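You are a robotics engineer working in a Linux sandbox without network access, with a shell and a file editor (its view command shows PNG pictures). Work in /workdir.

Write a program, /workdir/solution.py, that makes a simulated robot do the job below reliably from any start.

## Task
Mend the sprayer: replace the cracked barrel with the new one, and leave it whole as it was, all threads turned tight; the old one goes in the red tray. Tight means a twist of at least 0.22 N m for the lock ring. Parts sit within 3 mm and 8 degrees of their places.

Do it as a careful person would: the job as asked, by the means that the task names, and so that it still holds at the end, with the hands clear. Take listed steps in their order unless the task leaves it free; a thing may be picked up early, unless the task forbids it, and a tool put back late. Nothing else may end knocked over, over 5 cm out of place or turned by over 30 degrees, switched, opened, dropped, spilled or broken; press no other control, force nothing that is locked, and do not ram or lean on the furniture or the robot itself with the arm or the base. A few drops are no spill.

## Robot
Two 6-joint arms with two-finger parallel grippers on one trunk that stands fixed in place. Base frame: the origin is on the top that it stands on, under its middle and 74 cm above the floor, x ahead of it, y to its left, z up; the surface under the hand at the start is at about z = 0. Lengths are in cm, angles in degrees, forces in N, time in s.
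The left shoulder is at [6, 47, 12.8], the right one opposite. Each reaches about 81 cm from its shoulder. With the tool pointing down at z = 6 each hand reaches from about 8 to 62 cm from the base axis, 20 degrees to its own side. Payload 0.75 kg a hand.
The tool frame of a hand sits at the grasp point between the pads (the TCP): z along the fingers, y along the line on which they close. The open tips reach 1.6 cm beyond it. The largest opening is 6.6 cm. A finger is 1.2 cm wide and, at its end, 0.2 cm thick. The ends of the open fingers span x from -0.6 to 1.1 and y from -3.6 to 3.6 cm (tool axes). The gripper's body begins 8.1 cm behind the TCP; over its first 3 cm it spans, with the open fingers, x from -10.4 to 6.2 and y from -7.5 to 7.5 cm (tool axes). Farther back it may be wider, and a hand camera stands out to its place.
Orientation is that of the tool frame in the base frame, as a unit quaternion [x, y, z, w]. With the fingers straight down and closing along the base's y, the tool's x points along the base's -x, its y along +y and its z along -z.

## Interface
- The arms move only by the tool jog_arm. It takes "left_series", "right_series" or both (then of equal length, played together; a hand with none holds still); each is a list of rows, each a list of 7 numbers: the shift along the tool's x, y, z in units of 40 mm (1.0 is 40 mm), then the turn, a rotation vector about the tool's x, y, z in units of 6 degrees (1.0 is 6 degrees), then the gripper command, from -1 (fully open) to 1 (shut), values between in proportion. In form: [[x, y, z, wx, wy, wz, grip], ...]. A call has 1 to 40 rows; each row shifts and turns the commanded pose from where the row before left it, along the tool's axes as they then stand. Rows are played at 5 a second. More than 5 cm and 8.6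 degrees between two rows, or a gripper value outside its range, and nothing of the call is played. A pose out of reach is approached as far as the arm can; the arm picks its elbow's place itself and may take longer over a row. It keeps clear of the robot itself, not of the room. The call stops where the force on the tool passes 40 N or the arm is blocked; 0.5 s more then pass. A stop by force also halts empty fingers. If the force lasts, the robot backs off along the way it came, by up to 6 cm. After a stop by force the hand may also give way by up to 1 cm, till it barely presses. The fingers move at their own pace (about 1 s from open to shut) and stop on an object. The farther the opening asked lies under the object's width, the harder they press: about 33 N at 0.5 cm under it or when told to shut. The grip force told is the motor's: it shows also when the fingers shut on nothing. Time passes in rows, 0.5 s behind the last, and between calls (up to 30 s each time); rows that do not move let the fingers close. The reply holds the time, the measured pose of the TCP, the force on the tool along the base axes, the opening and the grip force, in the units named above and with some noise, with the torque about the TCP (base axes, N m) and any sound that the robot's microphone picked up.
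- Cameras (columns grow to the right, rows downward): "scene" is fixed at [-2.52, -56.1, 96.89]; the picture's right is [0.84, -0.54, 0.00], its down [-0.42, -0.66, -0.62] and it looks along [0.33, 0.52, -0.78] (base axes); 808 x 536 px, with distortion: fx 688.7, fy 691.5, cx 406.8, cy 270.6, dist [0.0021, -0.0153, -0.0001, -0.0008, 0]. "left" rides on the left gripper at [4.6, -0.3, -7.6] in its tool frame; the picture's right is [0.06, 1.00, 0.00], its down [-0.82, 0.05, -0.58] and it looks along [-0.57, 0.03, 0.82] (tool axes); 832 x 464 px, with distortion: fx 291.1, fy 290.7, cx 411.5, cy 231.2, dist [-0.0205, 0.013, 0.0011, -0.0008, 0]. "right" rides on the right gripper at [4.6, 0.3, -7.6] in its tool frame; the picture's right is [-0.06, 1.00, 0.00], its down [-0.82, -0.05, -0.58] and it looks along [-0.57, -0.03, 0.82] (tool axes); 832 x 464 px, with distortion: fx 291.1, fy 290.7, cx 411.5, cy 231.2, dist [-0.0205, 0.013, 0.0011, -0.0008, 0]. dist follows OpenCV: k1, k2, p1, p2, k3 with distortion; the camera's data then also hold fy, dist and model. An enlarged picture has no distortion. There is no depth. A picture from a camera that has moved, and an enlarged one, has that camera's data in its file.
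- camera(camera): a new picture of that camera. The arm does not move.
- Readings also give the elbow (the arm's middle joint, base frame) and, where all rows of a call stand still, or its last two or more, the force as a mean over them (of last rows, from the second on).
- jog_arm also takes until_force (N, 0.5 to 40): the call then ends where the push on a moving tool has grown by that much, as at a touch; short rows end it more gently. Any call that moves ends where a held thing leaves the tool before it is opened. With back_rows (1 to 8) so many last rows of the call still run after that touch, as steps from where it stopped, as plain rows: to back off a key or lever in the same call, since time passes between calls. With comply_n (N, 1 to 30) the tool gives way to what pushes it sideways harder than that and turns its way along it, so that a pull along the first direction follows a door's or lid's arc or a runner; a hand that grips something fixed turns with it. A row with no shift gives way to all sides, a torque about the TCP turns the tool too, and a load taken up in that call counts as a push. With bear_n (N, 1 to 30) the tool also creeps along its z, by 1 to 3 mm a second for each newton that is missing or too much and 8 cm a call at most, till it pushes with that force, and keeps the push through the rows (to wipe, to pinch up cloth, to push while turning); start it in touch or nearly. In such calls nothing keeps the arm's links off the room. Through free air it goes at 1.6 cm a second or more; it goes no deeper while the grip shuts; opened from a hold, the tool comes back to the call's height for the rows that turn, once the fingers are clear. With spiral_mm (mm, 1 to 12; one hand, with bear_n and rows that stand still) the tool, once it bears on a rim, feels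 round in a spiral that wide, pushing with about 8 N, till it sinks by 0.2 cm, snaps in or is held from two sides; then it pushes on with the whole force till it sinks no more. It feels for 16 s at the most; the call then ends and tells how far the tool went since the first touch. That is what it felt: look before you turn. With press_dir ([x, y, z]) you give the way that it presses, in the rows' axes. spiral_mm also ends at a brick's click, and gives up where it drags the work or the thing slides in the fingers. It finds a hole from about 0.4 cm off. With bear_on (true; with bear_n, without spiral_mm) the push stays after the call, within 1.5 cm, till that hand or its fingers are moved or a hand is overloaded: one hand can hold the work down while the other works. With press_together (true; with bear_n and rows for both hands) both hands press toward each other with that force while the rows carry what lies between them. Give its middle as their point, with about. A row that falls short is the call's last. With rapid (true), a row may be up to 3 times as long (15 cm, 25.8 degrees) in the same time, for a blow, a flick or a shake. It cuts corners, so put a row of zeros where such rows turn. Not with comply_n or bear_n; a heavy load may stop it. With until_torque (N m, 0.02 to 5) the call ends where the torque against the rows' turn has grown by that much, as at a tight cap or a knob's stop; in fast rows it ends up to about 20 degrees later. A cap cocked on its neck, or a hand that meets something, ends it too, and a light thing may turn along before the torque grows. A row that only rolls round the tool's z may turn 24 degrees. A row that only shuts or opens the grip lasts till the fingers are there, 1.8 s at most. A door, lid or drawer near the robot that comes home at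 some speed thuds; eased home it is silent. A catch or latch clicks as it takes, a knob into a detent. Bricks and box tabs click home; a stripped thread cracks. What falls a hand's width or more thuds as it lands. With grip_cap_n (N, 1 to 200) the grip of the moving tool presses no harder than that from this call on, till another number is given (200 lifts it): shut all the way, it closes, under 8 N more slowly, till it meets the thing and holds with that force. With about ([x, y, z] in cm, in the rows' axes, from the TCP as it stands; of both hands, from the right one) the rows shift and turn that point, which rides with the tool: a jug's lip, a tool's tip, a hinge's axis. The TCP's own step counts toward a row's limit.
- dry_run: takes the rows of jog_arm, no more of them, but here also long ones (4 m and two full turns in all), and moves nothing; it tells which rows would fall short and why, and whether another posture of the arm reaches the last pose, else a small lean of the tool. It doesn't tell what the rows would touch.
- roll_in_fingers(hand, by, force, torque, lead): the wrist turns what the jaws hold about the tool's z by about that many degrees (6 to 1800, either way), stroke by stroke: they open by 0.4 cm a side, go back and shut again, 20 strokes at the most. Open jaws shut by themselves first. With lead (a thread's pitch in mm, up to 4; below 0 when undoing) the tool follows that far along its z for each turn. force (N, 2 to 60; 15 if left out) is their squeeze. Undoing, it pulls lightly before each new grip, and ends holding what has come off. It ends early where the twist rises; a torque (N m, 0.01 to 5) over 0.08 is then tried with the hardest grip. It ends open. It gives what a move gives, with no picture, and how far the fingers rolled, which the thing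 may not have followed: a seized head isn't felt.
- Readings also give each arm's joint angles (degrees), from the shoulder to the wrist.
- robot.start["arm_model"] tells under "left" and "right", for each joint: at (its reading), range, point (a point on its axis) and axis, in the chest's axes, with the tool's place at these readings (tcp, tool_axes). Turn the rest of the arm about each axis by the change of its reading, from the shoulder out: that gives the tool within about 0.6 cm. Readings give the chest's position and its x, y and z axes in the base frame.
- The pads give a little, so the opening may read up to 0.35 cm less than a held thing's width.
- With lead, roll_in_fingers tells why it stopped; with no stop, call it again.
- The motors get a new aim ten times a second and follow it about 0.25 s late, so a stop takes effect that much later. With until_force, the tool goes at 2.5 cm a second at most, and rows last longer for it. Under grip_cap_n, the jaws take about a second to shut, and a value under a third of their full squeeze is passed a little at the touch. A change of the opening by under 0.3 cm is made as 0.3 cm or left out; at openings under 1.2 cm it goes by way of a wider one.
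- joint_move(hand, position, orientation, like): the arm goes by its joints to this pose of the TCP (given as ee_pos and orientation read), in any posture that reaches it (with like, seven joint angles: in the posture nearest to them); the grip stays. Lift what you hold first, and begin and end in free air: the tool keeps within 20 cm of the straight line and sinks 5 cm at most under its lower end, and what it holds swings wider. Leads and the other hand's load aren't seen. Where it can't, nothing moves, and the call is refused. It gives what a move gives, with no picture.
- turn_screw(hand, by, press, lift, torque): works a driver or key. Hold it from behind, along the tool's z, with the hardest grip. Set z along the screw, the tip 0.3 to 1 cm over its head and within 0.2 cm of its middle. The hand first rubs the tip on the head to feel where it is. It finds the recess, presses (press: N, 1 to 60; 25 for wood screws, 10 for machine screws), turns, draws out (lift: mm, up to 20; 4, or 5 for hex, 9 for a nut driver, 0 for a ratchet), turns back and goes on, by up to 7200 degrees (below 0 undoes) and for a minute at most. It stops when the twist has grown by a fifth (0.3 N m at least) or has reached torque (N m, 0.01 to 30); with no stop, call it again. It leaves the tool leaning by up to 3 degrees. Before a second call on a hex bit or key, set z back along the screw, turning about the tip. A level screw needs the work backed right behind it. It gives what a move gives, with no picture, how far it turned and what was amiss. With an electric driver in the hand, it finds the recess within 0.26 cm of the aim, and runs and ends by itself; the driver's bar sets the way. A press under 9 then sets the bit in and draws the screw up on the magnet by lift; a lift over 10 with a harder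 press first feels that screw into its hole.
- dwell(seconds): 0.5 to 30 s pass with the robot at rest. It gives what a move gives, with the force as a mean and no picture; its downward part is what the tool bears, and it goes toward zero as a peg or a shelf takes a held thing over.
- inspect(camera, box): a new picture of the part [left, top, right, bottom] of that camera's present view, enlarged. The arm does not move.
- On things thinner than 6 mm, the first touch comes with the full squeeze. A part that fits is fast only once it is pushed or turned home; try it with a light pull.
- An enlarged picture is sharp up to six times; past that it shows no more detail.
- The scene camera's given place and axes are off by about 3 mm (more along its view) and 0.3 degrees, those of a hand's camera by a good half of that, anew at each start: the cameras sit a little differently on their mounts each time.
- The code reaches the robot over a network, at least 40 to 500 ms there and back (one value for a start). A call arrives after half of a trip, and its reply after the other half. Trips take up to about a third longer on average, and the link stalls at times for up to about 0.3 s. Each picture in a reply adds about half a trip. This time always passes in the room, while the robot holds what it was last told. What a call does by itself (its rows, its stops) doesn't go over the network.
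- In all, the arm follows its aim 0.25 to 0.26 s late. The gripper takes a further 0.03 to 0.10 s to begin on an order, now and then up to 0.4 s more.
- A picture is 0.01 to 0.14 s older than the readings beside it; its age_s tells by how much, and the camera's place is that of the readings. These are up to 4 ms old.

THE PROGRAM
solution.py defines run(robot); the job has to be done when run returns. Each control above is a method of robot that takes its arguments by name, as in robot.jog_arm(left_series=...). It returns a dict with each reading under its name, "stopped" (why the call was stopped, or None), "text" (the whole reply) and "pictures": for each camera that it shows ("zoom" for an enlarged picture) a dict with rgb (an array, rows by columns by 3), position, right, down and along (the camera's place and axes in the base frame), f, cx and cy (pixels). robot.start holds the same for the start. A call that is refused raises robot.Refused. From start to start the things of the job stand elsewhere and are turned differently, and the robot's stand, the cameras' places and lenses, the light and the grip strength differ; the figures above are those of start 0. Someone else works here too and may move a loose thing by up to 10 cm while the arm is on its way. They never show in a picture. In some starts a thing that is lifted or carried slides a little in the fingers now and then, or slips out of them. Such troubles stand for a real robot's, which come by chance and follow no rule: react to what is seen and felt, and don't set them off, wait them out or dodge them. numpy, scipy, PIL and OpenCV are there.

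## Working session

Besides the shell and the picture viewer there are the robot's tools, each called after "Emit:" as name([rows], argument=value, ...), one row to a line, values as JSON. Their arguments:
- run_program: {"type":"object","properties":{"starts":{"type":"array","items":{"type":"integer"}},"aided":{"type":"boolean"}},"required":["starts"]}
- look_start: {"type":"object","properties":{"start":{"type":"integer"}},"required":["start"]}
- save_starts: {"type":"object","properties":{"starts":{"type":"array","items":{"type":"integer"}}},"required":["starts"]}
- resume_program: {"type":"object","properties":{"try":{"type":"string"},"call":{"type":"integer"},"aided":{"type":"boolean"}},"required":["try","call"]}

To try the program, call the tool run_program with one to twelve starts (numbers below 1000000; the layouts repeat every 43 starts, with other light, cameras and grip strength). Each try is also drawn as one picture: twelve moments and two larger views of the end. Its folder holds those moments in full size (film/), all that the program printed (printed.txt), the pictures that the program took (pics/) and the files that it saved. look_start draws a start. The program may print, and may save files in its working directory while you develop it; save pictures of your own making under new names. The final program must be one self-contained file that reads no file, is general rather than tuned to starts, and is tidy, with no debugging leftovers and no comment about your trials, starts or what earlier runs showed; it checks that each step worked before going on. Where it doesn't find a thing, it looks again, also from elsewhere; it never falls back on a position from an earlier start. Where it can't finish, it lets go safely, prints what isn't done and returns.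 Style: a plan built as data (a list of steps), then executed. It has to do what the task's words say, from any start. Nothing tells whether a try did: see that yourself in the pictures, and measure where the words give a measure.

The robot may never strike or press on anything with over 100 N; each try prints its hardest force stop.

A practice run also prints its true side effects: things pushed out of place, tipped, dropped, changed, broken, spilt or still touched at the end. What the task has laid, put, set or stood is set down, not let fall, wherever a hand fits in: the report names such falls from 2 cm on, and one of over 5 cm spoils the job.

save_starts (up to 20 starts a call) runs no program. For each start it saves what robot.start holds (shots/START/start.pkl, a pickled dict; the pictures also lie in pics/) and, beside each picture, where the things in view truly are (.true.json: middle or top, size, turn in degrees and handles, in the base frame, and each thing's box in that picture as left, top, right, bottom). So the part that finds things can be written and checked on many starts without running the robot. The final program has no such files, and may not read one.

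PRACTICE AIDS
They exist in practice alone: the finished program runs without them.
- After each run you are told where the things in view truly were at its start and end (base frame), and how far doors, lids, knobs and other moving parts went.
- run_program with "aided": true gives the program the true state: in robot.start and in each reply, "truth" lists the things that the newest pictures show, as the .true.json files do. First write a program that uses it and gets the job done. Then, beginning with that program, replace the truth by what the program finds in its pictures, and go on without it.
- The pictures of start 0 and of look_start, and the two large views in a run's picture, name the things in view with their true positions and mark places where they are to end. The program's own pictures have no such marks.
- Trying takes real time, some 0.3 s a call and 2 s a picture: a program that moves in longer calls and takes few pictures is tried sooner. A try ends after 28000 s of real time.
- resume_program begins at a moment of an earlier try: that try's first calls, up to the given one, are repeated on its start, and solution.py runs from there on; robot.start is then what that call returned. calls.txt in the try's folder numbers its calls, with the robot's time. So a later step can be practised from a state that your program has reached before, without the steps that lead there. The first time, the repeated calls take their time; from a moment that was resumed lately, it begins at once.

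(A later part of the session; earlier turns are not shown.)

```bash
cd /workdir; cat src/j_sprayer.py; cat src/h_rig.py
```

```text
# ---------------------------------------------------------------- holding the sprayer

HANDLE_GRASPS = [Pose(HANDLE_BAR, pointing(180 + aside, pitch)).backed(0.2)
                 for aside in range(-75, 76, 15) for pitch in (15, 25, 40, 50)]
# What the right hand has to keep out of: the sprayer but for its bar and, at work, the left hand turning over it.
AT_REST = BODY + HANDLE[:2] + lathe("black", (15, 3.5), (22.5, 3.5))
AT_WORK = AT_REST + lathe("black", (15, 3.5), (22.5, 7.0), (22.5, 11.0), (45, 11.0))


def on_table(pose):
    return standing(*pose.p[:2], pose.yaw)


class Holding(Handling):
    """The right hand slides the sprayer to where the left can work on it from above, and steadies it."""

    first_place = steadying = None  # where the sprayer stood, and the right hand's pose as it steadies it
    grip = None  # which of the grasps it has on the handle

    @property
    def ignored(self):
        """The first work place is chosen before the new barrel is moved out of the way."""
        return [SPRAYER] if self.work_place else [SPRAYER, NEW_BARREL]

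    def survey(self):
        self.stand_clear()
        self.overlook(SPRAYER, TRAY, NEW_BARREL)
        for arm in (self.right, self.left):
            self.find(SPRAYER, [arm])
        self.find(TRAY, [self.left])
        self.find(NEW_BARREL)
        self.overlook()

    def scraping(self, targets):
        """By how much the sprayer would come too near something on its straight way to each target."""
        start = self.sprayer.p * (1, 1, 0)
        way = start + np.linspace(0, 1, 16)[:, None, None] * (targets - start)
        room = np.minimum(self.bench.free_within[cells(way)] + 0.5,
                          self.bench.distances(way + UP, self.ignored)) - SPRAYER.radius
        wanted = np.minimum(2.0, room[0] + 0.2 * np.linalg.norm(way - start, axis=2))
        return (wanted - room).max(axis=0).clip(0)

    def rate_handle_grasps(self, start, target, keep_out):
        """How well each grasp suits a slide of the sprayer from one place to another."""
        arm, way = self.right, [start.toward(target, share) for share in np.linspace(0, 1, 5)]
        rows = [[(start @ grasp).backed(7)] + [place @ grasp for place in way] for grasp in HANDLE_GRASPS]
        ratings = self.rate(arm, rows, self.ignored, HANDLE_OPENING)
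        for k in np.flatnonzero(np.isfinite(ratings)):
            balls = arm.balls(postures_for(arm.side, rows[k])[-1], HANDLE_OPENING)[0]
            gaps = distance_to(keep_out, target, balls[:, :3]) - balls[:, 3]
            room = min(gaps[:10].min() + 1.5, gaps[10:].min())
            ratings[k] += (min(room, ROOMY) - ROOMY if room > 1 else -np.inf) - abs(HANDLE_GRASPS[k].axis[1])
        return ratings

    def rate_work_place(self, place):
        """The grip that slides the sprayer there had best be one that can steady it, too."""
        def rating(start, keep_out):
            return self.rate_handle_grasps(start, place, keep_out).max()

        direct = rating(self.sprayer, AT_WORK)
        return direct if np.isfinite(direct) else min(rating(self.sprayer, AT_REST), rating(place, AT_WORK)) - 2

    def choose_work_place(self, away_from=None):
        spots = np.vstack([self.sprayer.p * (1, 1, 0), GRID[::2, ::2].reshape(-1, 3)])
        reach = self.left.reach_to(spots)
        headroom = np.minimum(self.bench.distances(spots + 27 * UP, [SPRAYER]), self.bench.room_at(spots + 27 * UP))
        spots = spots[(reach > 28) & (reach < 45.5) & (headroom > 13)]
        costs = (0.1 * np.linalg.norm(spots - self.sprayer.p, axis=1) + 2 * self.scraping(spots)
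                 + 0.4 * (self.left.reach_to(spots) - 41).clip(0))
        if away_from:
            costs += 0.6 * (20 - distance_to(away_from.shape, self.bench.places[away_from], spots)).clip(0)
        cases = [(cost + abs(turned) / 30, *spot[:2], self.sprayer.yaw + turned)
                 for cost, spot in zip(costs, spots) for turned in (0, -35, 35, -70, 70)]
        ways = []
        for cost, *place in sorted(cases)[:300]:
            if best_way(ways)[0] > ROOMY - 1 - cost:
                break
            ways.append((self.rate_work_place(standing(*place)) - cost, standing(*place)))
        if not np.isfinite(best_way(ways)[0]):
            raise Trouble("there is no place where both hands reach the sprayer")
        self.work_place = best_way(ways)[1]

    def grip_handle(self):
        self.right.shut(200)
        if not self.right.grips(HANDLE_WIDTH):
            raise Trouble("the fingers didn't close on the sprayer's handle")
        self.right.load, self.steadying = SPRAYER, self.right.pose

    def slide(self, target):
        arm, start = self.right, on_table(self.sprayer)
        grasp = start.inverse() @ arm.pose
        legs = int(np.divide(start.gap(target), (5, 15)).max()) + 1
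        for share in np.arange(1, legs + 1) / legs:
            arm.move(start.toward(target, share) @ grasp)
            self.bench.places[SPRAYER], self.steadying = on_table(arm.pose @ grasp.inverse()), arm.pose
            if not arm.grips(HANDLE_WIDTH):
                raise Trouble("the sprayer's handle has slipped")

    def sight_sprayer(self, radius):
        view = self.sight(self.left, SPRAYER, radius)
        if not view:
            raise Trouble("the left hand's camera doesn't find the sprayer")
        return view

    def stand_afresh(self):
        """Let the sprayer come to rest on its foot under the left hand's camera, and grip it as it stands."""
        self.right.open(HANDLE_OPENING)
        self.sight_sprayer(3.0)
        self.grip_handle()

    def take_handle(self, ratings):
        """Grip the handle by the grasp that is rated best."""
        if not np.isfinite(ratings.max()):
            raise Trouble("the right hand doesn't get to the sprayer's handle")
        self.grip = ratings.argmax()
        arm, planned, grasp = self.right, self.sprayer, HANDLE_GRASPS[self.grip]
        arm.opening = HANDLE_OPENING
        self.travel(arm, (planned @ grasp).backed(7))
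        if not self.watch(arm, SPRAYER, 3.0) or not self.sprayer.is_near(planned, 3.0, 15):
            raise Trouble("the sprayer isn't where it was")
        self.first_place = self.first_place or on_table(self.sprayer)
        arm.move((self.sprayer @ grasp).backed(2.5))
        arm.settle(self.sprayer @ grasp, 0.2)
        self.grip_handle()

    def let_go_of_sprayer(self):
        if self.right.load is SPRAYER:
            self.right.load = None
            self.right.open(HANDLE_OPENING)
            self.right.move(self.right.pose.backed(7))

    def shift_sprayer(self, target):
        """Slide it to a place and leave it there. The handle is taken anew unless the present grip will do."""
        ratings = self.rate_handle_grasps(self.sprayer, target, AT_REST)
        if self.right.load is not SPRAYER or ratings[self.grip] < ratings.max() - 4:
            self.let_go_of_sprayer()
            self.take_handle(ratings)
        self.slide(target)
        self.let_go_of_sprayer()

    def hold_sprayer(self, away_from=None):
        if self.right.load is SPRAYER:
            return
        self.go_home(self.left)
        self.overlook()
        self.choose_work_place(away_from)
        if not np.isfinite(self.rate_handle_grasps(self.sprayer, self.work_place, AT_WORK).max()):
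            self.shift_sprayer(self.work_place)
            self.find(SPRAYER, [self.right])
        self.take_handle(self.rate_handle_grasps(self.sprayer, self.work_place, AT_WORK))
        self.slide(self.work_place)
        self.go_to_look(self.left, SPRAYER, self.sprayer(SPRAYER.middle))
        self.stand_afresh()
        if self.left.reach_to(self.sprayer.p) > 47:
            self.let_go_of_sprayer()
            raise Trouble("the sprayer didn't come along")

    def take_for(self, part, destination):
        """Pick a part up for a destination, first getting the right hand and the sprayer out of the way
        if that is needed. Returns the arm that has it."""
        way = self.way_to_take(part, destination)
        if not way and self.right.load is SPRAYER:
            self.let_go_of_sprayer()
            way = self.way_to_take(part, destination)
        if not way and distance_to(part.shape, self.bench.places[part], self.sprayer.p[None])[0] < 18:
            self.hold_sprayer(away_from=part)
            self.let_go_of_sprayer()
            way = self.way_to_take(part, destination)
        if not way:
            self.bench.lose(part)
            raise Trouble(f"the {part.name} is out of the hands' reach")
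        arm, place, grasp = way
        if arm is self.right:
            self.let_go_of_sprayer()
        self.pick_up(arm, part, place, grasp)
        return arm

    def is_at_hand(self, part):
        place = self.bench.places[part]
        return (place.tilt < 10 and bool(self.grasps(self.left, part, [0]))
                and (self.right.load is SPRAYER or self.awkwardness(part, place.p[None])[0] < HANDY))

    def bring(self, part):
        """Get a part to stand upright where the left hand can take it from above. That may take
        the right hand first, or laying it on its side if it is upside down."""
        for _ in range(5):
            if part not in self.bench.places:
                self.find(part)
            if self.is_at_hand(part):
                return
            self.park(self.take_for(part, self.parking))
        raise Trouble(f"the {part.name} doesn't get within the left hand's reach")

    def put_sprayer_back(self):
        """Slide it to where it stood, or as far as that way is still free."""
        self.go_home(self.left)
        self.overlook(TRAY)
        way = [on_table(self.sprayer).toward(self.first_place, share) for share in np.linspace(0, 1, 20)]
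        room = self.bench.distances(np.array([place.p for place in way]) + UP, [SPRAYER])
        blocked = np.flatnonzero(room < min(room[0], SPRAYER.radius) - 1)
        target = way[max(blocked[0] - 4, 0) if len(blocked) else -1]
        if not self.sprayer.is_near(target, 2.0, 8):
            self.shift_sprayer(target)
        self.let_go_of_sprayer()
        self.find(SPRAYER, [self.right])
        if not self.sprayer.is_near(target, 3.0, 18):
            raise Trouble("the sprayer isn't back in its place")


# ---------------------------------------------------------------- getting about and finding things

ROOMY = 3.0
SEARCH_SPOTS = [vec(x, y, 0) for x, y in ((28, 0), (28, -22), (28, 24), (12, -14), (12, 18), (44, -10), (44, 16),
                                          (28, 44), (28, -38), (20, 66))]


def as_it_rests(thing, pose):
    """A fitted pose, made plumb if the thing stands and level about its axis if it lies."""
    middle = pose(thing.middle)
    if 30 < pose.tilt < 150:
        R = spin(bearing(pose.axis)) @ turn([0, pose.tilt, 0])
    else:
        R = swing(pose.axis, UP * np.sign(pose.axis[2])) @ pose.R
    return Pose(middle - R @ thing.middle, R)


class Rig:
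    """Both arms, the cameras and the bench. An arm that holds nothing waits at home while the other moves."""

    def __init__(self, robot):
        self.robot, self.bench = robot, Bench()
        readings = dict(robot.start)
        self.left, self.right = self.arms = [Arm(robot, side, readings) for side in ("left", "right")]

    @property
    def sprayer(self):
        return self.bench.places[SPRAYER]

    def other(self, arm):
        return self.right if arm is self.left else self.left

    def gaps(self, arm, postures, but=(), opening=None):
        """For each posture and ball of the arm: the gap to what is known by shape, and to the rest."""
        balls = arm.balls(postures, opening)[:, :-4]
        centres, radii = balls[..., :3], balls[..., 3]
        known, other = self.bench.distances(centres, but), self.other(arm)
        if other not in but:
            theirs = other.balls(other.posture)[0]
            to_other = (cdist(centres.reshape(-1, 3), theirs[:, :3]) - theirs[:, 3]).min(axis=1)
            known = np.minimum(known, to_other.reshape(radii.shape))
        return known - radii, self.bench.room_at(centres) - radii

    def rate(self, arm, choices, but=(), opening=None):
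        """How good each choice (a row of poses) is: about the room it leaves, in cm; -inf if it won't do.
        The fingers and their load may come close to the table and into what is only charted."""
        rows = [postures_for(arm.side, poses) for poses in choices]
        able = [k for k, postures in enumerate(rows) if postures is not None]
        ratings = np.full(len(choices), -np.inf)
        if able:
            but = [*but] + [self.other(arm)] * (self.other(arm).load is None)
            postures = np.vstack([rows[k] for k in able])
            known, rest = self.gaps(arm, postures, but, opening)
            tips = known.shape[1] - len(PALM_BALLS) - 10
            room = np.minimum(np.minimum(known, rest)[:, tips:].min(axis=1), known[:, :tips].min(axis=1) + 1)
            room = np.where(room > 0.3, room.clip(0, ROOMY) + 0.3 * rest[:, :10].min(axis=1).clip(-2, 1), -np.inf)
            ratings[able] = (room.reshape(len(able), -1).min(axis=1)
                             - strain(arm.side, postures).reshape(len(able), -1).max(axis=1))
        return ratings

    def shortfall(self, arm, leg, ends):
        """By how much a leg of a route comes too near something.
        Near the route's ends it may be as tight as they are."""
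        postures = np.vstack([ends, along_corners(leg)])
        tcp = links(arm.side, postures)[3]
        slack = 0.2 * cdist(tcp[:2], tcp)[..., None]
        return max(((gap[:2, None] + slack).min(axis=0).clip(None, ROOMY) - gap).max()
                   for gap in self.gaps(arm, postures))

    def route(self, arm, *ends):
        """The corners of a short way between two postures that keeps clear of things, or None."""
        over = [lifted(arm.side, end, *how) for end in ends for how in itertools.product((14, 21, 28, 35), (0, 10, 20))]
        aloft = [np.r_[swung, -25, 90, wrist] for swung in (ends[0][0], ends[1][0], 0)
                 for wrist in (ends[0][3:], ends[1][3:], (0, 90, 0))]
        corners = np.vstack([ends, np.unique(np.round(over + aloft, 1), axis=0)])
        costs, tried = cdist(corners / JOINT_STEPS, corners / JOINT_STEPS) + 4, set()
        while True:
            total, onward = dijkstra(costs, indices=1, return_predecessors=True)
            if np.isinf(total[0]):
                return None
            way = [0]
            while way[-1] != 1:
                way.append(onward[way[-1]])
            untried = {tuple(sorted(leg)) for leg in zip(way, way[1:])} - tried
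            if not untried:
                return corners[way]
            for a, b in untried:
                shortfall = self.shortfall(arm, corners[[a, b]], ends)
                costs[[a, b], [b, a]] += 30 * max(shortfall - 0.4, 0) if shortfall < ROOMY - 0.8 else np.inf
            tried |= untried

    def cross(self, arm, goal):
        """Go to a pose through free air."""
        end = posture_for(arm.side, goal)
        corners = None if end is None else self.route(arm, arm.posture, end)
        if corners is None:
            raise Trouble(f"the {arm.side} arm finds no clear way to {goal.p.round(1)}")
        arm.follow(corners, BRISK if arm.load else FAST)
        if not arm.pose.is_near(goal, 4, 12):
            raise Trouble(f"the {arm.side} arm didn't get to {goal.p.round(1)}")

    def go_home(self, arm):
        home = Pose(arm.shoulder * (1, 1, 0) + (23, 0, 33), pointing(0))
        if not arm.pose.is_near(home, 6, 6):
            self.cross(arm, home)

    def stand_clear(self):
        for arm in self.arms:
            if arm.load is None:
                self.go_home(arm)

    def travel(self, arm, goal):
        if self.other(arm).load is None:
            self.go_home(self.other(arm))
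        self.cross(arm, goal)

    def go_to_look(self, arm, thing, point, aside=0):
        """Bring the hand's camera to where it sees a point, from `aside` of the shoulder's bearing."""
        choices, drawbacks = [], []
        for swung, back, above in itertools.product((0, -25, 25, -50, 50), (12, 18, 24, 32), (0, 5, 10)):
            heading = bearing(point - arm.shoulder) + aside + swung
            height = max(21, thing.height + 3) + above
            pose = Pose(point * (1, 1, 0) + spin(heading) @ (-back, 0, height), pointing(heading))
            eye = pose(CAMERA_PLACE)
            hidden = cast(self.bench.placed(thing) + [(TRUNK, Pose())], eye, unit(point - eye)[None])[0][0]
            choices.append([pose])
            drawbacks.append(abs(swung) / 50 + back / 12 + above / 10 + 3 * (hidden < length(point - eye)))
        ratings = self.rate(arm, choices) - drawbacks
        if np.isfinite(ratings.max()):
            self.travel(arm, choices[ratings.argmax()][0])
        return np.isfinite(ratings.max())

    def view(self, arm=None):
        """A new picture from a hand's camera, or from the scene camera."""
        name = arm.side if arm else "scene"
        picture = self.robot.camera(camera=name)["pictures"][name]
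        view = arm.camera_view(picture) if arm else View(picture)
        for each in self.arms:
            balls = arm_balls(each.side, each.posture, each.read("grip_width"))[0] + (0, 0, 0, 0.6)
            view.block_by_balls(balls[-14:] if each is arm else balls)
        for hull, side in itertools.product(FINGER_HULLS if arm else (), (-1, 1)):
            view.block_by_hull(arm.pose((hull + (0, arm.read("grip_width") / 2 + 0.1, 0)) * (1, side, 1)))
        return view

    def locate(self, view, thing, radius, wary=False):
        """Fit a thing within `radius` of where it was; if it isn't there, anywhere in the view.
        When `wary`, a find elsewhere counts only if it is close by, in full sight and clear."""
        def improve(fit, guesses, reach):
            for guess in guesses:
                if fit.merit < thing.convincing:
                    new = fit_outline(view, self.bench.shape(thing), guess, guess(thing.middle), freedom, reach, others)
                    fit = best([fit, self.bench.weigh(view, thing, new)])[0]
            return fit

        def polish(fit):
            return improve(fit, thing.second_guesses(fit.pose, view.pose.p), 0.1) if fit.quality > 0.4 else fit

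        others = self.bench.placed(thing) + [(arm.load.shape, arm.load_pose) for arm in self.arms if arm.holds_part]
        pose, freedom = self.bench.places.get(thing), (radius, 0.3 + 0.1 * radius, 0.7 + 0.5 * radius, 6)
        near = polish(improve(improve(NO_FIT, thing.guesses(pose), radius), [pose], 0.5)) if pose else NO_FIT
        if near.merit > 0.65:
            return near
        found = polish(self.bench.hunt(view, thing, 52 if wary else np.inf))
        return near if wary and min(found.merit, found.share) < 0.7 else best([near, found])[0]

    def sight(self, arm, thing, radius, least=0):
        """Look at a thing with a hand's camera and note its place. The sprayer, while it stands free,
        also shows the arm how it is off. Returns the view, or None if the thing isn't seen."""
        view, before = self.view(arm), self.bench.places.get(thing)
        fit = self.locate(view, thing, radius, wary=isinstance(thing, Part))
        if not fit or fit.quality < least:
            return None
        if thing is not SPRAYER:
            self.bench.note(thing, as_it_rests(thing, fit.pose))
        elif self.right.load is SPRAYER and self.right.grips(HANDLE_WIDTH):
            self.bench.note(thing, fit.pose)
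        else:
            stayed = before and not arm.errors.any() and before.is_near(fit.pose, 4.5, 12)
            true, level = (before, 1.0) if stayed else (fit.pose, 20.0)
            middle = Pose(thing.middle)
            change = arm.learn(fit.pose @ middle, standing(*true(thing.middle)[:2], true.yaw) @ middle,
                               (level, level, 0.25, 0.7, 0.7, 1.2 * level))
            view.pose = change @ view.pose
            self.bench.note(thing, as_it_rests(thing, change @ fit.pose))
        return view

    def watch(self, arm, thing, radius):
        """Sight a thing, and do so again if it has shifted: it may still be on the move."""
        for _ in range(4):
            before, view = self.bench.places.get(thing), self.sight(arm, thing, radius)
            if not view or before and length((self.bench.places[thing].p - before.p)[:2]) < 0.9:
                break
        return view

    def overlook(self, *things):
        """Chart the table from the scene camera, after noting where it shows these things."""
        view = self.view()
        for thing in things:
            fit = self.locate(view, thing, 3.0)
            if fit:
                self.bench.places[thing] = as_it_rests(thing, fit.pose)
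        self.bench.chart(view, "scene")

    def looks_for(self, thing):
        """The points to look at for a thing, and from how far aside: where it last was,
        where the scene camera shows it, then all over."""
        def all_round(pose):
            return [(pose(thing.middle) * (1, 1, 0) + thing.middle, aside) for aside in (0, 50, -50) if pose]

        last = self.bench.last_pose(thing)
        yield from all_round(last)
        self.stand_clear()
        self.overlook(thing)
        if self.bench.places.get(thing) is not last:
            yield from all_round(self.bench.places.get(thing))
        yield from itertools.product(SEARCH_SPOTS, (0,))
        yield from itertools.product(SEARCH_SPOTS, (60,))

    def find(self, thing, arms=None):
        """Get a close look at a thing, and return the view.
        If its place isn't known, only a convincing sight of it counts on the first round."""
        arms = arms or [arm for arm in self.arms if arm.load is None]
        for least in (0,) if thing in self.bench.places else (thing.convincing, 0):
            for point, aside in self.looks_for(thing):
                arm = min(arms, key=lambda arm: arm.reach_to(point) - 10 * (arm is self.left))
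                view = self.go_to_look(arm, thing, point, aside) and self.sight(arm, thing, 4.0, least)
                if view:
                    self.bench.chart(view, "hand")
                    return view
        if isinstance(thing, Part):
            self.bench.lose(thing)
        raise Trouble(f"the {thing.name} is nowhere to be seen")
```

```bash
cd /workdir; cat src/f_bench.py; cat src/i_handling.py; cat dev/exp_drop2.py
```

```text
# ---------------------------------------------------------------- what is known of the table

CORNER = vec(-10, -75, 0)
GRID = CORNER + np.stack(np.meshgrid(np.arange(86), np.arange(151), [0], indexing="ij"), axis=-1)[:, :, 0]
GRID_X, GRID_Y = GRID[..., 0], GRID[..., 1]
TABLE_TOP = (GRID_X > -7) & (GRID_X < 61) & (GRID_Y > -68)
UNSEEN, BARE, CLUTTER, WHITE = range(4)
GROUND_HEIGHTS = vec(2.5, 0.0, 4.4, 9.0)
LEAFLET_SLOPE, LEAFLET_HEIGHT, HEADROOM, SHELF_HEIGHT = 1.8, 27.5, 42, 51


def cells(points):
    """Indices of the grid cells under some points."""
    at = np.rint(np.asarray(points)[..., :2] - CORNER[:2]).astype(int)
    return at[..., 0].clip(0, GRID.shape[0] - 1), at[..., 1].clip(0, GRID.shape[1] - 1)


def covers(placed, view, points):
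    """Which points are, in a view, in line with one of some placed shapes."""
    depths = cast(placed, view.pose.p, unit(points - view.pose.p).reshape(-1, 3))[0]
    return np.isfinite(depths).reshape(points.shape[:-1])


def shows_paint(tones, shown, name):
    """Which cells have about the tones of a paint, counted from those of the table round them."""
    plain = (shown & (np.linalg.norm(tones, axis=2) < 0.13)).astype(np.float32)
    tones = tones - cv2.blur(tones * plain[..., None], (17, 17)) / (cv2.blur(plain, (17, 17))[..., None] + 0.02)
    paint = vec(*PAINTS[name])
    return ((np.linalg.norm((tones - paint) * (0.7, 1, 1), axis=2) < 0.1 + 0.35 * length(paint))
            & (tones @ paint > 0.3 * paint @ paint))


def ground_in(view, table):
    """What a view shows at each cell, given the table's tones."""
    bright, red, blue = np.moveaxis(cv2.medianBlur(view.sample(view.project(GRID)) - table, 3), -1, 0)
    tint = np.hypot(red, blue)
    white = (tint < 0.25) & (bright > 0.02) & (bright + 2 * red > 0.11)
    bare = (tint < 0.06) & (bright > -0.3) & ~white
    return np.where(ndimage.binary_opening(~bare, np.ones((2, 2))), np.where(white, WHITE, CLUTTER), BARE)


def best(fits, count=1):
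    return sorted(fits, key=lambda fit: -fit.merit)[:count]


class Bench:
    """The places of the things of the job, the heights of the parts `fitted` in the sprayer, where `lost`
    parts last were, and a map of whatever else is on the table. Behind `back` (an x for each y
    of the grid), past the things and most of the bare table, leaflets may lean and shelves may hang."""

    def __init__(self):
        self.places, self.lost = {}, {}
        self.fitted = {part: part.seat for part in ASSEMBLED}
        self.charts = {"scene": np.zeros(GRID_X.shape, int), "hand": np.zeros(GRID_X.shape, int)}
        self.back = np.full(GRID.shape[1], 35.0)
        self.redraw()

    def shape(self, thing):
        if thing is not SPRAYER:
            return thing.shape
        return SPRAYER.shape + [solid.raised(height) for part, height in self.fitted.items() for solid in part.shape]

    def placed(self, *but):
        return [(self.shape(thing), pose) for thing, pose in self.places.items() if thing not in but]

    def note(self, thing, pose):
        """A large thing shows how deep the table is; a part may stand in a gap between leaflets."""
        self.places[thing] = pose
        self.lost.pop(thing, None)
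        x, y, _ = pose(thing.middle)
        far = (x + thing.radius + 2.5) * (np.abs(GRID_Y[0] - y) < (9 if isinstance(thing, Part) else np.inf))
        if (far > self.back + 0.5).any():
            self.back = np.maximum(self.back, far)
            self.redraw()

    def lose(self, part):
        if part in self.places:
            self.lost.setdefault(part, self.places.pop(part))

    def last_pose(self, thing):
        return self.lost.get(thing) or self.places.get(thing)

    def weigh(self, view, thing, fit):
        """Take from a fit's merit what speaks against it: a part that floats or is sunk in the table,
        and any thing that is far from where it last was, or is turned over."""
        middle, before, doubt = fit.pose(thing.middle), self.last_pose(thing), 0.0
        if isinstance(thing, Part):
            distance = length(middle - view.pose.p)
            doubt += ((middle[2] - thing.level(fit.pose.tilt) + 0.005 * distance) / (0.3 + 0.09 * distance)) ** 2
        if before:
            doubt += min(0.009 * length((middle - before(thing.middle))[:2]), 0.2)
            doubt += 0.05 * (angle_between(fit.pose.axis, before.axis) > 45)
        fit.merit *= np.exp(-doubt)
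        return fit

    def open_ground(self, view):
        """The cells that a view shows from high enough, with no known thing before them."""
        covered = ndimage.binary_dilation(covers(self.placed() + [(TRUNK, Pose())], view, GRID), np.ones((3, 3)), 2)
        return view.shows(GRID) & (unit(GRID - view.pose.p)[..., 2] < -0.45) & ~covered

    def table_tone(self, view):
        """The tones of the bare table in a view, or None if too little of it shows."""
        middle = self.open_ground(view) & TABLE_TOP & (GRID_X < self.back) & (GRID_Y > -30)
        return np.median(view.sample(view.project(GRID))[middle], axis=0) if middle.sum() > 80 else None

    def chart(self, view, source):
        table = self.table_tone(view)
        if table is not None:
            seen = self.open_ground(view)
            self.charts[source][seen] = ground_in(view, table)[seen]
            self.redraw()

    def redraw(self):
        self.ground = np.where(self.charts["scene"] != UNSEEN, self.charts["scene"], self.charts["hand"])
        wide_bare = ndimage.binary_opening(self.ground == BARE, np.ones((5, 5))) & TABLE_TOP
        depths = (wide_bare * GRID_X).max(axis=0)[np.abs(GRID_Y[0] - 10) < 30]
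        self.back = np.maximum(self.back, np.percentile(depths, 25) - 4)
        self.ground[(self.ground == WHITE) & (GRID_X > self.back)] = CLUTTER
        leaflets = (LEAFLET_SLOPE * (GRID_X - self.back)).clip(0, LEAFLET_HEIGHT)
        heights = np.maximum(GROUND_HEIGHTS[self.ground], leaflets)
        heights[~TABLE_TOP & (GRID_X > 0)] = HEADROOM
        self.room = ndimage.distance_transform_edt(np.arange(HEADROOM) + 0.5 > heights[..., None]) - 0.5
        usable = TABLE_TOP & (GRID_X <= self.back)
        self.bare_within = ndimage.distance_transform_edt(usable & (self.ground == BARE))
        self.free_within = ndimage.distance_transform_edt(usable & (self.ground <= BARE))

    def distances(self, points, but=()):
        """How far each point is from the known things and the robot's trunk."""
        flat = points.reshape(-1, 3)
        each = [distance_to(shape, pose, flat) for shape, pose in self.placed(*but) + [(TRUNK, Pose())]]
        return np.min(each, axis=0).reshape(points.shape[:-1])

    def room_at(self, points):
        """How far each point is from the table, from a shelf and from what is only charted."""
        indices = np.moveaxis(points - CORNER - 0.5 * UP, -1, 0)
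        charted = ndimage.map_coordinates(self.room, indices, order=1, mode="nearest")
        shelf_edge = vec(min(self.back.min() + 2, 50), SHELF_HEIGHT)
        shelf = np.linalg.norm((shelf_edge - points[..., ::2]).clip(0), axis=-1)
        return np.min([charted, shelf, points[..., 2]], axis=0)

    def hunt(self, view, thing, within):
        """Search a view for a thing, so far from the camera: where its colour shows, in every way that it can rest."""
        shape, others, table = self.shape(thing), self.placed(thing), self.table_tone(view)
        if table is None:
            return NO_FIT

        def trial(pose):
            edges = Edges(view, shape, pose, others, step=0.6)
            if len(edges) < 10:
                return Fit(pose)
            quality = edges.best_shift(view, 4.0 * view.scale(pose(thing.middle)))[1]
            return self.weigh(view, thing, Fit(pose, quality, edges.share))

        fits, area = [NO_FIT], TABLE_TOP & (GRID_X < 54) & (np.linalg.norm(GRID - view.pose.p, axis=2) < within)
        if isinstance(thing, Part):  # a leaflet shows parts too, but with no table round them
            area &= ndimage.uniform_filter(1.0 * (self.open_ground(view) & (ground_in(view, table) != BARE)), 13) < 0.68
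        for height in {thing.ways_to_rest(0, 0)[k](thing.middle)[2] for k in (0, -1)}:
            points = GRID + height * UP
            shown = view.shows(points) & ~covers([(TRUNK, Pose())], view, points)
            alike = shown & shows_paint(view.sample(view.project(points)) - table, shown, thing.paint)
            mass = cv2.GaussianBlur(1.0 * (alike & area), (0, 0), 2.0) - 1e-5 * np.hypot(GRID_X - 30.1, GRID_Y - 0.3)
            peaks = (mass == ndimage.maximum_filter(mass, 5)) & (mass > 0.07)
            choices = [[pose for pose in thing.ways_to_rest(*spot[:2]) if abs(pose(thing.middle)[2] - height) < 0.1]
                       for spot in GRID[peaks][np.argsort(-mass[peaks])[:30]]]
            choices.sort(key=lambda poses: -max(trial(pose).merit for pose in poses[::5]))
            for start in best([trial(pose) for poses in choices[:6] for pose in poses], 6):
                fit = fit_outline(view, shape, start.pose, start.pose(thing.middle), (4, 0.4, 1.5, 15), 4.0, others)
                covered = shown & covers([(shape, fit.pose)], view, points)
                if (alike & covered).sum() > 0.12 * covered.sum():
                    fits.append(self.weigh(view, thing, fit))
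        return best(fits)[0]


# ---------------------------------------------------------------- picking up and setting down

HANDY = 2.5  # the most awkwardness of a spot where a part is left to wait
HANDLE_OPENING = 5.0


def comings(tool):
    """The poses that the hand passes as it comes to a part on the table and leaves."""
    return [tool.backed(7), tool, tool.raised(6)]


def opening_for(part):
    return min(OPEN, part.width + 3.0)


def can_stand(hold):
    return hold.axis[2] < -0.1


def best_way(ways):
    return max(ways, key=lambda way: way[0], default=(-np.inf, None))


class Handling(Rig):
    """Carrying the round parts, with the fingers always closing along the part's own y."""

    work_place = None

    def grasps(self, arm, part, leans):
        """The best way to take a part from the table at each lean: (rating, the part's pose, grasp)."""
        ways = []
        askew = [(90, roll) for roll in (25, -25, 155, -155) if 90 in leans]
        for lean, roll in [*itertools.product(leans, (0, 180)), *askew]:
            grasp = part.grasp(lean, roll)
            angles = [angle for angle in range(-180, 180, 15) if lean or not roll]
            places = [self.bench.places[part].turned(angle) for angle in angles]
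            able = [k for k, place in enumerate(places) if abs(place.R[2, 1]) < 0.1 and (place @ grasp).axis[2] < -0.2]
            tools = [places[k] @ grasp for k in able]
            ratings = self.rate(arm, [comings(tool) for tool in tools], [part], opening_for(part))
            ratings += [0.6 * (angles[k] == 0) - lean / 100 - bool(roll % 180) for k in able]
            ratings -= [2 * sum(tool.is_near(miss, 3, 28) for miss in arm.misses) for tool in tools]
            if able and np.isfinite(ratings.max()):
                ways.append((ratings.max(), places[able[ratings.argmax()]], grasp))
        return sorted(ways, key=lambda way: -way[0])

    def awkwardness(self, part, spots):
        """How ill some spots on the table suit a part that is to wait for the left hand."""
        reach = self.left.reach_to(spots)
        work, sprayer = (np.linalg.norm((spots - pose.p)[:, :2], axis=1) for pose in (self.work_place, self.sprayer))
        crowd = np.minimum(self.bench.distances(spots + 9 * UP, [part]), self.bench.distances(spots, [part]) + 3)
        return (0.03 * work + 0.25 * (reach - 46).clip(0) + 0.25 * (25 - reach).clip(0)
                + 0.25 * (18 - np.minimum(work, sprayer)).clip(0) + 0.25 * (11 - crowd).clip(0)
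                + 0.08 * (10 - spots[:, 0]).clip(0))

    def ways_down(self, arm, part, hold, places, costs, into=None):
        """The best of some poses to set a part down in: (rating, pose)."""
        tools = [place @ hold.inverse() for place in places]
        ratings = self.rate(arm, [comings(tool) for tool in tools], [part, into], opening_for(part)) - costs
        return ratings.max(), places[ratings.argmax()]

    def parking(self, arm, part, hold, haste=0.0):
        """Where on the bare table an arm can best leave a part: (rating, pose). It is left upright if the
        fingers came from its top end, else lying so that they can. `haste` is the cost of a centimetre's way."""
        spots = GRID[::2, ::2].reshape(-1, 3)
        bare = self.bench.bare_within[cells(spots)]
        able = (bare > part.radius + 1) & (self.bench.distances(spots, [part]) > part.radius + 3)
        able &= arm.reach_to(spots) < 57 + 20 * length(hold.axis[:2])
        spots = spots[able]
        awkwardness = self.awkwardness(part, spots)
        costs = awkwardness + (awkwardness > 0.9 * HANDY) + 0.3 * (part.radius + 4 - bare[able]).clip(0)
        costs += haste * np.linalg.norm((spots - arm.pose.p)[:, :2], axis=1)
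        tilt = 0 if can_stand(hold) else 90
        order = np.argsort(costs)[:400]
        for some in (order[first:first + 20] for first in range(0, len(order), 20)):
            places = [part.resting(*spot[:2], tilt, yaw) for spot in spots[some] for yaw in range(0, 360, 30)]
            drawbacks = costs[some].repeat(12)
            if tilt:
                next_takes = [comings(place @ part.grasp(55)) for place in places]
                drawbacks += ROOMY - self.rate(arm, next_takes, [part], opening_for(part))
            way = self.ways_down(arm, part, hold, places, drawbacks)
            if np.isfinite(way[0]):
                return way
        return -np.inf, None

    def close_on(self, arm, part, grasp):
        arm.shut(part.squeeze)
        if arm.read("grip_width") > part.width + 0.3 and grasp.axis[2] < -0.8:
            arm.open(opening_for(part))
            arm.settle(arm.pose.raised(0.35), 0.15)
            arm.shut(part.squeeze)
        if not arm.grips(part.width):
            raise Trouble(f"the fingers didn't close on the {part.name}")
        arm.hold = part.hold_after(grasp)

    def pick_up(self, arm, part, place, grasp):
        self.bench.places[part] = place
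        arm.opening = opening_for(part)
        arm.misses.append(place @ grasp)
        self.travel(arm, (place @ grasp).backed(7))
        for radius, back in ((3.0, 3.2), (0.8, 0.0)):
            if not self.watch(arm, part, radius):
                self.bench.lose(part)
            seen = self.bench.places.get(part)
            if not seen or length(seen.p - place.p) > 4 or angle_between(seen.axis, place.axis) > 25:
                raise Trouble(f"the {part.name} isn't where it was")
            place = self.bench.places[part] = Pose(seen.p, swing(place.axis, seen.axis) @ place.R)
            goal = (place @ grasp).backed(back)
            arm.move(goal.backed(1.0))
            arm.settle(goal, 0.2 + 0.1 * back)
        self.close_on(arm, part, grasp)
        self.bench.places.pop(part)
        arm.misses.pop()
        arm.load = part
        arm.move(arm.pose.raised(4))

    def way_to_take(self, part, destination):
        """The arm, the part's pose and the grasp that best suit `destination`, which rates an arm
        and its hold as `parking` does; None if there are none. Grasps that can stand the part up come first."""
        for leans in ([lean for lean in part.holds if lean < 90], [lean for lean in part.holds if lean >= 90]):
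            rating, way = best_way([
                (rating + destination(arm, part, part.hold_after(grasp))[0] - 5 * bool(arm.load), (arm, place, grasp))
                for arm in self.arms for rating, place, grasp in self.grasps(arm, part, leans)[:5]])
            if np.isfinite(rating):
                return way
        return None

    def check_hold(self, arm, view, free=True):
        """See how the load now sits in the fingers: it may have slid between them or, if it hangs free, swung."""
        if not arm.holds_part:
            raise Trouble(f"the {arm.load.name} has slipped")
        fits, step = [], 4 + 25 / arm.load.height
        for drop, swung in itertools.product((0, 0.9), (0, step, -step, 2 * step, -2 * step) if free else (0,)):
            guess = (arm.pose @ Pose(PAD, turn([0, swung, 0])) @ Pose(-PAD) @ arm.hold).raised(-drop)
            fits.append(fit_outline(view, arm.load.shape, guess, arm.pose(PAD), (0.3, 0.35, 4 if free else 1, 0.1), 0.8,
                                    self.bench.placed()))
            if fits[0].quality > 0.85:
                break
        fit = max(fits, key=lambda fit: fit.support - 0.6 * angle_between(fit.pose.axis, arm.load_pose.axis))
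        if fit:
            arm.hold = arm.pose.inverse() @ fit.pose

    def set_down(self, arm, place):
        """Lower the load, from over its place, till it rests there, and leave it."""
        part = arm.load
        arm.settle((place @ arm.hold.inverse()).raised(1.3), 0.4)
        arm.creep(-UP, 3.0, 3.0)
        over = arm.load_pose.p[2] - place.p[2]
        if abs(over) > 1.2:  # it may have slid in the fingers, or have landed on something
            arm.hold = arm.pose.inverse() @ arm.load_pose.raised(-over)
        if over > 1.2 or not arm.holds_part:
            raise Trouble(f"the {part.name} didn't come to rest")
        self.bench.places[part] = as_it_rests(part, arm.load_pose)
        arm.load = None
        arm.open(opening_for(part))
        arm.move(arm.pose.backed(6))
        if not self.sight(arm, part, 1.5):
            self.bench.lose(part)

    def park(self, arm, haste=0.0):
        place = self.parking(arm, arm.load, arm.hold, haste)[1]
        if place is None:
            raise Trouble(f"there is no room to set the {arm.load.name} down")
        self.travel(arm, (place @ arm.hold.inverse()).raised(4))
        self.check_hold(arm, self.view(arm))
        self.set_down(arm, place)

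# dev only: let a part go right over the sprayer, to exercise the recovery
_follow = Arm.follow
_CASES = [(CUP, 1), (PLUNGER, 1), (RING, 1), (OLD_BARREL, 1), (NEW_BARREL, -1), (RING, -1), (PLUNGER, -1), (CUP, -1)]
def _follow2(self, corners, pace):
    if not hasattr(_S, 'case'):
        import os, re
        m = re.search(r'start(\d+)', os.getcwd())
        k = int(m[1]) if m else int(abs(_S.robot.start['pictures']['scene']['position'][0]) * 1000)
        _S.case, _S.dropped = _CASES[k % 8], False
    part, sense = _S.case
    step = [l for l in _TR if '=== STEP' in l][-1].split('STEP')[1].split()[0]
    if self.load is part and not _S.dropped and (int(step) >= 8) == (sense < 0):
        _S.dropped = True
        P = along_corners(corners)
        if sense < 0: _follow(self, corners, pace)
        self.open(); _print('DROPPED', part.name, 'step', step, self.load_pose.p)
        if sense > 0: self.move(self.pose.raised(3)); self.pass_through(P[:8], pace)
        self.shut(200) if sense > 0 else None
        if sense < 0: self.move(self.pose.raised(2)); self.shut(200)
        raise Trouble('dropped')
    return _follow(self, corners, pace)
Arm.follow = _follow2
```

```bash
cd /workdir; cat runs/047_start263/printed.txt | head -60; echo; cut -c1-220 runs/047_start263/trace.txt | tail -90
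```

```text
DROPPED dosing cup step 12 [27.62 13.3  22.34]
put on the dosing cup: dropped
put on the dosing cup: the left hand's camera doesn't find the sprayer
put on the dosing cup: the left hand's camera doesn't find the sprayer
put on the dosing cup: the left hand's camera doesn't find the sprayer
put on the dosing cup: the left hand's camera doesn't find the sprayer
put on the dosing cup: the left hand's camera doesn't find the sprayer
not done: put on the dosing cup; slide the sprayer back and see that it is whole; see that the cracked barrel is still in the tray; take the hands clear

256  503.5    settle L 1 calls off [ 0.04  0.   -0.02] 0.5
256  503.5    eases_to 10.90 0.55
258  509.2     bear L [4.00 4.00] 4.27 [27.51 12.81 22.68] w2.68 F[  7.5 -11.5   3.5] tw-0.02 q6 8.0
259  513.3     bear L [4.00 3.60] 3.13 [27.45 12.81 19.55] w2.68 F[ 5.6 -5.2  4.6] tw-0.02 q6 8.0
260  515.6     bear L [4.00 1.64] 0.01 [27.44 12.81 19.54] w2.68 F[ 5.5 -6.7  8.2] tw0.02 q6 8.0
261  517.1    open L [] None [27.07 12.66 19.47] w6.56 F[ 0.8 -1.8  2.6] tw0.02 q6 7.7
263  519.3   locate sprayer m0.85 q0.85 s0.90 [27.57 12.9   7.81] y-80.9 t0.1 TRUE [27.4, 12.6, 7.9] y-81 t0
263  519.3   spot plunger 10.9 q0.98 h11.16 t2; q0.97 h11.22 t2; q0.98 h11.35 t3; q0.98 h11.45 t4; q0.17 h13.88 t1; q0.18 h15.20 t2; q0.20 h15.82 t1; q0.20 h16.28 t2; q0.20 h17.46 t4; q0.19 h18.09 t3; TRUE [27.3, 12.7, 1
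263  519.3  PRINT done: put in the plunger
263  519.3  === STEP 12 put on the dosing cup real 1137 s
263  519.3  install dosing cup
263  519.3   look_for dosing cup
263  519.3   bring dosing cup
263  519.3   hold_sprayer
263  519.3   pick_up L dosing cup <[32.13 47.03 -0.12] y0 t0.0> <[0.15 0.   2.7 ] y180 t180.0>
264  523.8    travel L <[32.28 47.03  9.58] y-180 t180.0> off [ 0.13 -0.37 -0.3 ] 1.2 q [ -0. -11. 129.  -1.  63.   1.]
265  523.8    locate dosing cup m0.94 q0.94 s1.00 [32.16 47.03  1.91] y0.1 t0.6 TRUE [32.2, 46.7, 2.1] y-16 t0
267  527.3    settle L 1 calls off [ 0.08  0.01 -0.15] 0.2
268  527.3    locate dosing cup m0.94 q0.94 s1.00 [32.14 47.07  1.93] y0.1 t0.7 TRUE [32.2, 46.7, 2.1] y-16 t0
270  530.6    settle L 1 calls off [ 0.02 -0.14 -0.04] 0.8
271  532.9    shut L [10] None [32.19 46.9   2.32] w4.60 F[2.2 0.5 1. ] tw-0.06 q6 1.0
272  534.8   insert dosing cup
274  541.3     open L [] None [27.62 13.12 25.04] w6.60 F[-3.4  5.6 -2.6] tw0.00 q6 7.8
276  544.8     shut L [200] None [27.48 13.05 27.14] w0.00 F[-5.8  9.2 -6.2] tw0.01 q6 7.8
276  544.8     TROUBLE dropped
276  544.8  PRINT put on the dosing cup: dropped
276  544.8  recover
277  546.5   open L [] None [27.48 13.04 27.12] w6.60 F[-2.7  4.6 -3.4] tw0.02 q6 7.8
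278  548.0  === STEP 12 put on the dosing cup real 1207 s
278  548.0  install dosing cup
278  548.0   look_for dosing cup
278  548.0    hold_sprayer
279  549.4    travel L <[27.62 12.86 24.51] y114 t179.9> off [ 0.01 -0.38 -0.58] 1.2 q [-58.  10.  75.   0.  96.   8.]
280  549.4     hunt sprayer q0.34 s0.51 <[ 45.61 -34.88   0.52] y-62 t1.3> 4.7s
280  549.4    locate sprayer m0.45 q0.45 s0.90 [27.57 12.85  7.8 ] y-80.9 t0.3 TRUE [27.4, 12.6, 7.9] y-81 t0
280  549.4    TROUBLE the left hand's camera doesn't find the sprayer
280  549.4  PRINT put on the dosing cup: the left hand's camera doesn't find the sprayer
280  549.4  recover
281  556.3   open L [] None [27.61 12.57 23.98] w6.60 F[ 5.4 -9.4  3.2] tw0.02 q6 8.1
282  558.5  === STEP 12 put on the dosing cup real 1239 s
282  558.5  install dosing cup
282  558.5   look_for dosing cup
282  558.5    hold_sprayer
283  559.8    travel L <[27.62 12.86 24.51] y114 t179.9> off [ 0.14 -0.28 -0.43] 0.9 q [-58.  10.  74.   0.  96.   8.]
284  559.8     hunt sprayer q0.31 s0.53 <[ 45.88 -35.2    0.55] y-62 t1.5> 4.2s
284  559.8    locate sprayer m0.46 q0.46 s0.90 [27.58 12.86  7.79] y-80.9 t0.5 TRUE [27.4, 12.6, 7.9] y-81 t0
284  559.8    TROUBLE the left hand's camera doesn't find the sprayer
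284  559.8  PRINT put on the dosing cup: the left hand's camera doesn't find the sprayer
284  559.8  recover
285  566.1   open L [] None [27.75 12.62 24.1 ] w6.60 F[ 5.6 -8.7  3.2] tw-0.05 q6 8.3
286  568.2  === STEP 12 put on the dosing cup real 1270 s
286  568.2  install dosing cup
286  568.2   look_for dosing cup
286  568.2    hold_sprayer
287  569.5    travel L <[27.62 12.86 24.51] y114 t179.9> off [ 0.14 -0.36 -0.69] 1.1 q [-58.  10.  75.  -0.  96.   8.]
288  569.5     hunt sprayer q0.37 s0.65 <[ 45.68 -21.89  -0.09] y-64 t0.9> 3.6s
288  569.5    locate sprayer m0.45 q0.45 s0.90 [27.59 12.87  7.79] y-80.9 t0.4 TRUE [27.4, 12.6, 7.9] y-81 t0
288  569.5    TROUBLE the left hand's camera doesn't find the sprayer
288  569.5  PRINT put on the dosing cup: the left hand's camera doesn't find the sprayer
288  569.5  recover
289  575.0   open L [] None [27.73 12.55 23.84] w6.60 F[ 6.2 -7.8  3.3] tw0.02 q6 8.2
290  577.1  === STEP 12 put on the dosing cup real 1298 s
290  577.1  install dosing cup
290  577.1   look_for dosing cup
290  577.1    hold_sprayer
291  578.4    travel L <[27.62 12.86 24.51] y114 t179.9> off [ 0.15 -0.26 -0.54] 1.0 q [-58.  10.  75.  -0.  96.   8.]
292  578.4     hunt sprayer q0.35 s0.67 <[ 45.55 -22.17  -0.13] y-64 t0.3> 3.3s
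292  578.4    locate sprayer m0.45 q0.45 s0.90 [27.59 12.86  7.8 ] y-80.9 t0.4 TRUE [27.4, 12.6, 7.9] y-81 t0
292  578.4    TROUBLE the left hand's camera doesn't find the sprayer
292  578.4  PRINT put on the dosing cup: the left hand's camera doesn't find the sprayer
292  578.4  recover
293  583.6   open L [] None [27.76 12.63 23.99] w6.60 F[ 4.6 -9.7  3.8] tw0.02 q6 8.3
294  585.7  === STEP 12 put on the dosing cup real 1324 s
294  585.7  install dosing cup
294  585.7   look_for dosing cup
294  585.7    hold_sprayer
295  587.0    travel L <[27.62 12.86 24.51] y114 t179.9> off [ 0.24 -0.34 -0.48] 1.0 q [-58.  10.  74.  -0.  96.   8.]
296  587.0     hunt sprayer q0.35 s0.52 <[ 45.76 -34.7    0.69] y-62 t1.5> 3.1s
296  587.0    locate sprayer m0.45 q0.45 s0.90 [27.59 12.85  7.8 ] y-80.9 t0.4 TRUE [27.4, 12.6, 7.9] y-81 t0
296  587.0    TROUBLE the left hand's camera doesn't find the sprayer
296  587.0  PRINT put on the dosing cup: the left hand's camera doesn't find the sprayer
296  587.0  give_up
296  587.0   recover
297  592.0    open L [] None [27.82 12.62 24.01] w6.60 F[ 4.1 -7.4  0.9] tw0.01 q6 8.6
298  594.1   let_go_of_sprayer
299  595.4    open R [5.00] None [29.26  4.12  9.44] w5.02 F[ 1.2 -0.1 -0.1] tw0.07 q6 -138.2
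301  600.9   travel L <[29. 47. 33.] y180 t180.0> off [ 0.24 -0.07 -0.28] 0.5 q [  0. -21.  92.  -1. 109.   0.]
302  605.8   travel R <[ 29. -47.  33.] y180 t180.0> off [-0.2  -0.62 -0.44] 1.9 q [ -3. -21.  93.   2. 109.  -3.]
302  605.8  PRINT not done: put on the dosing cup; slide the sprayer back and see that it is whole; see that the cracked barrel is still in the tray; take the hands clear
302  605.8  END real 1358 s cpu 60 s
```

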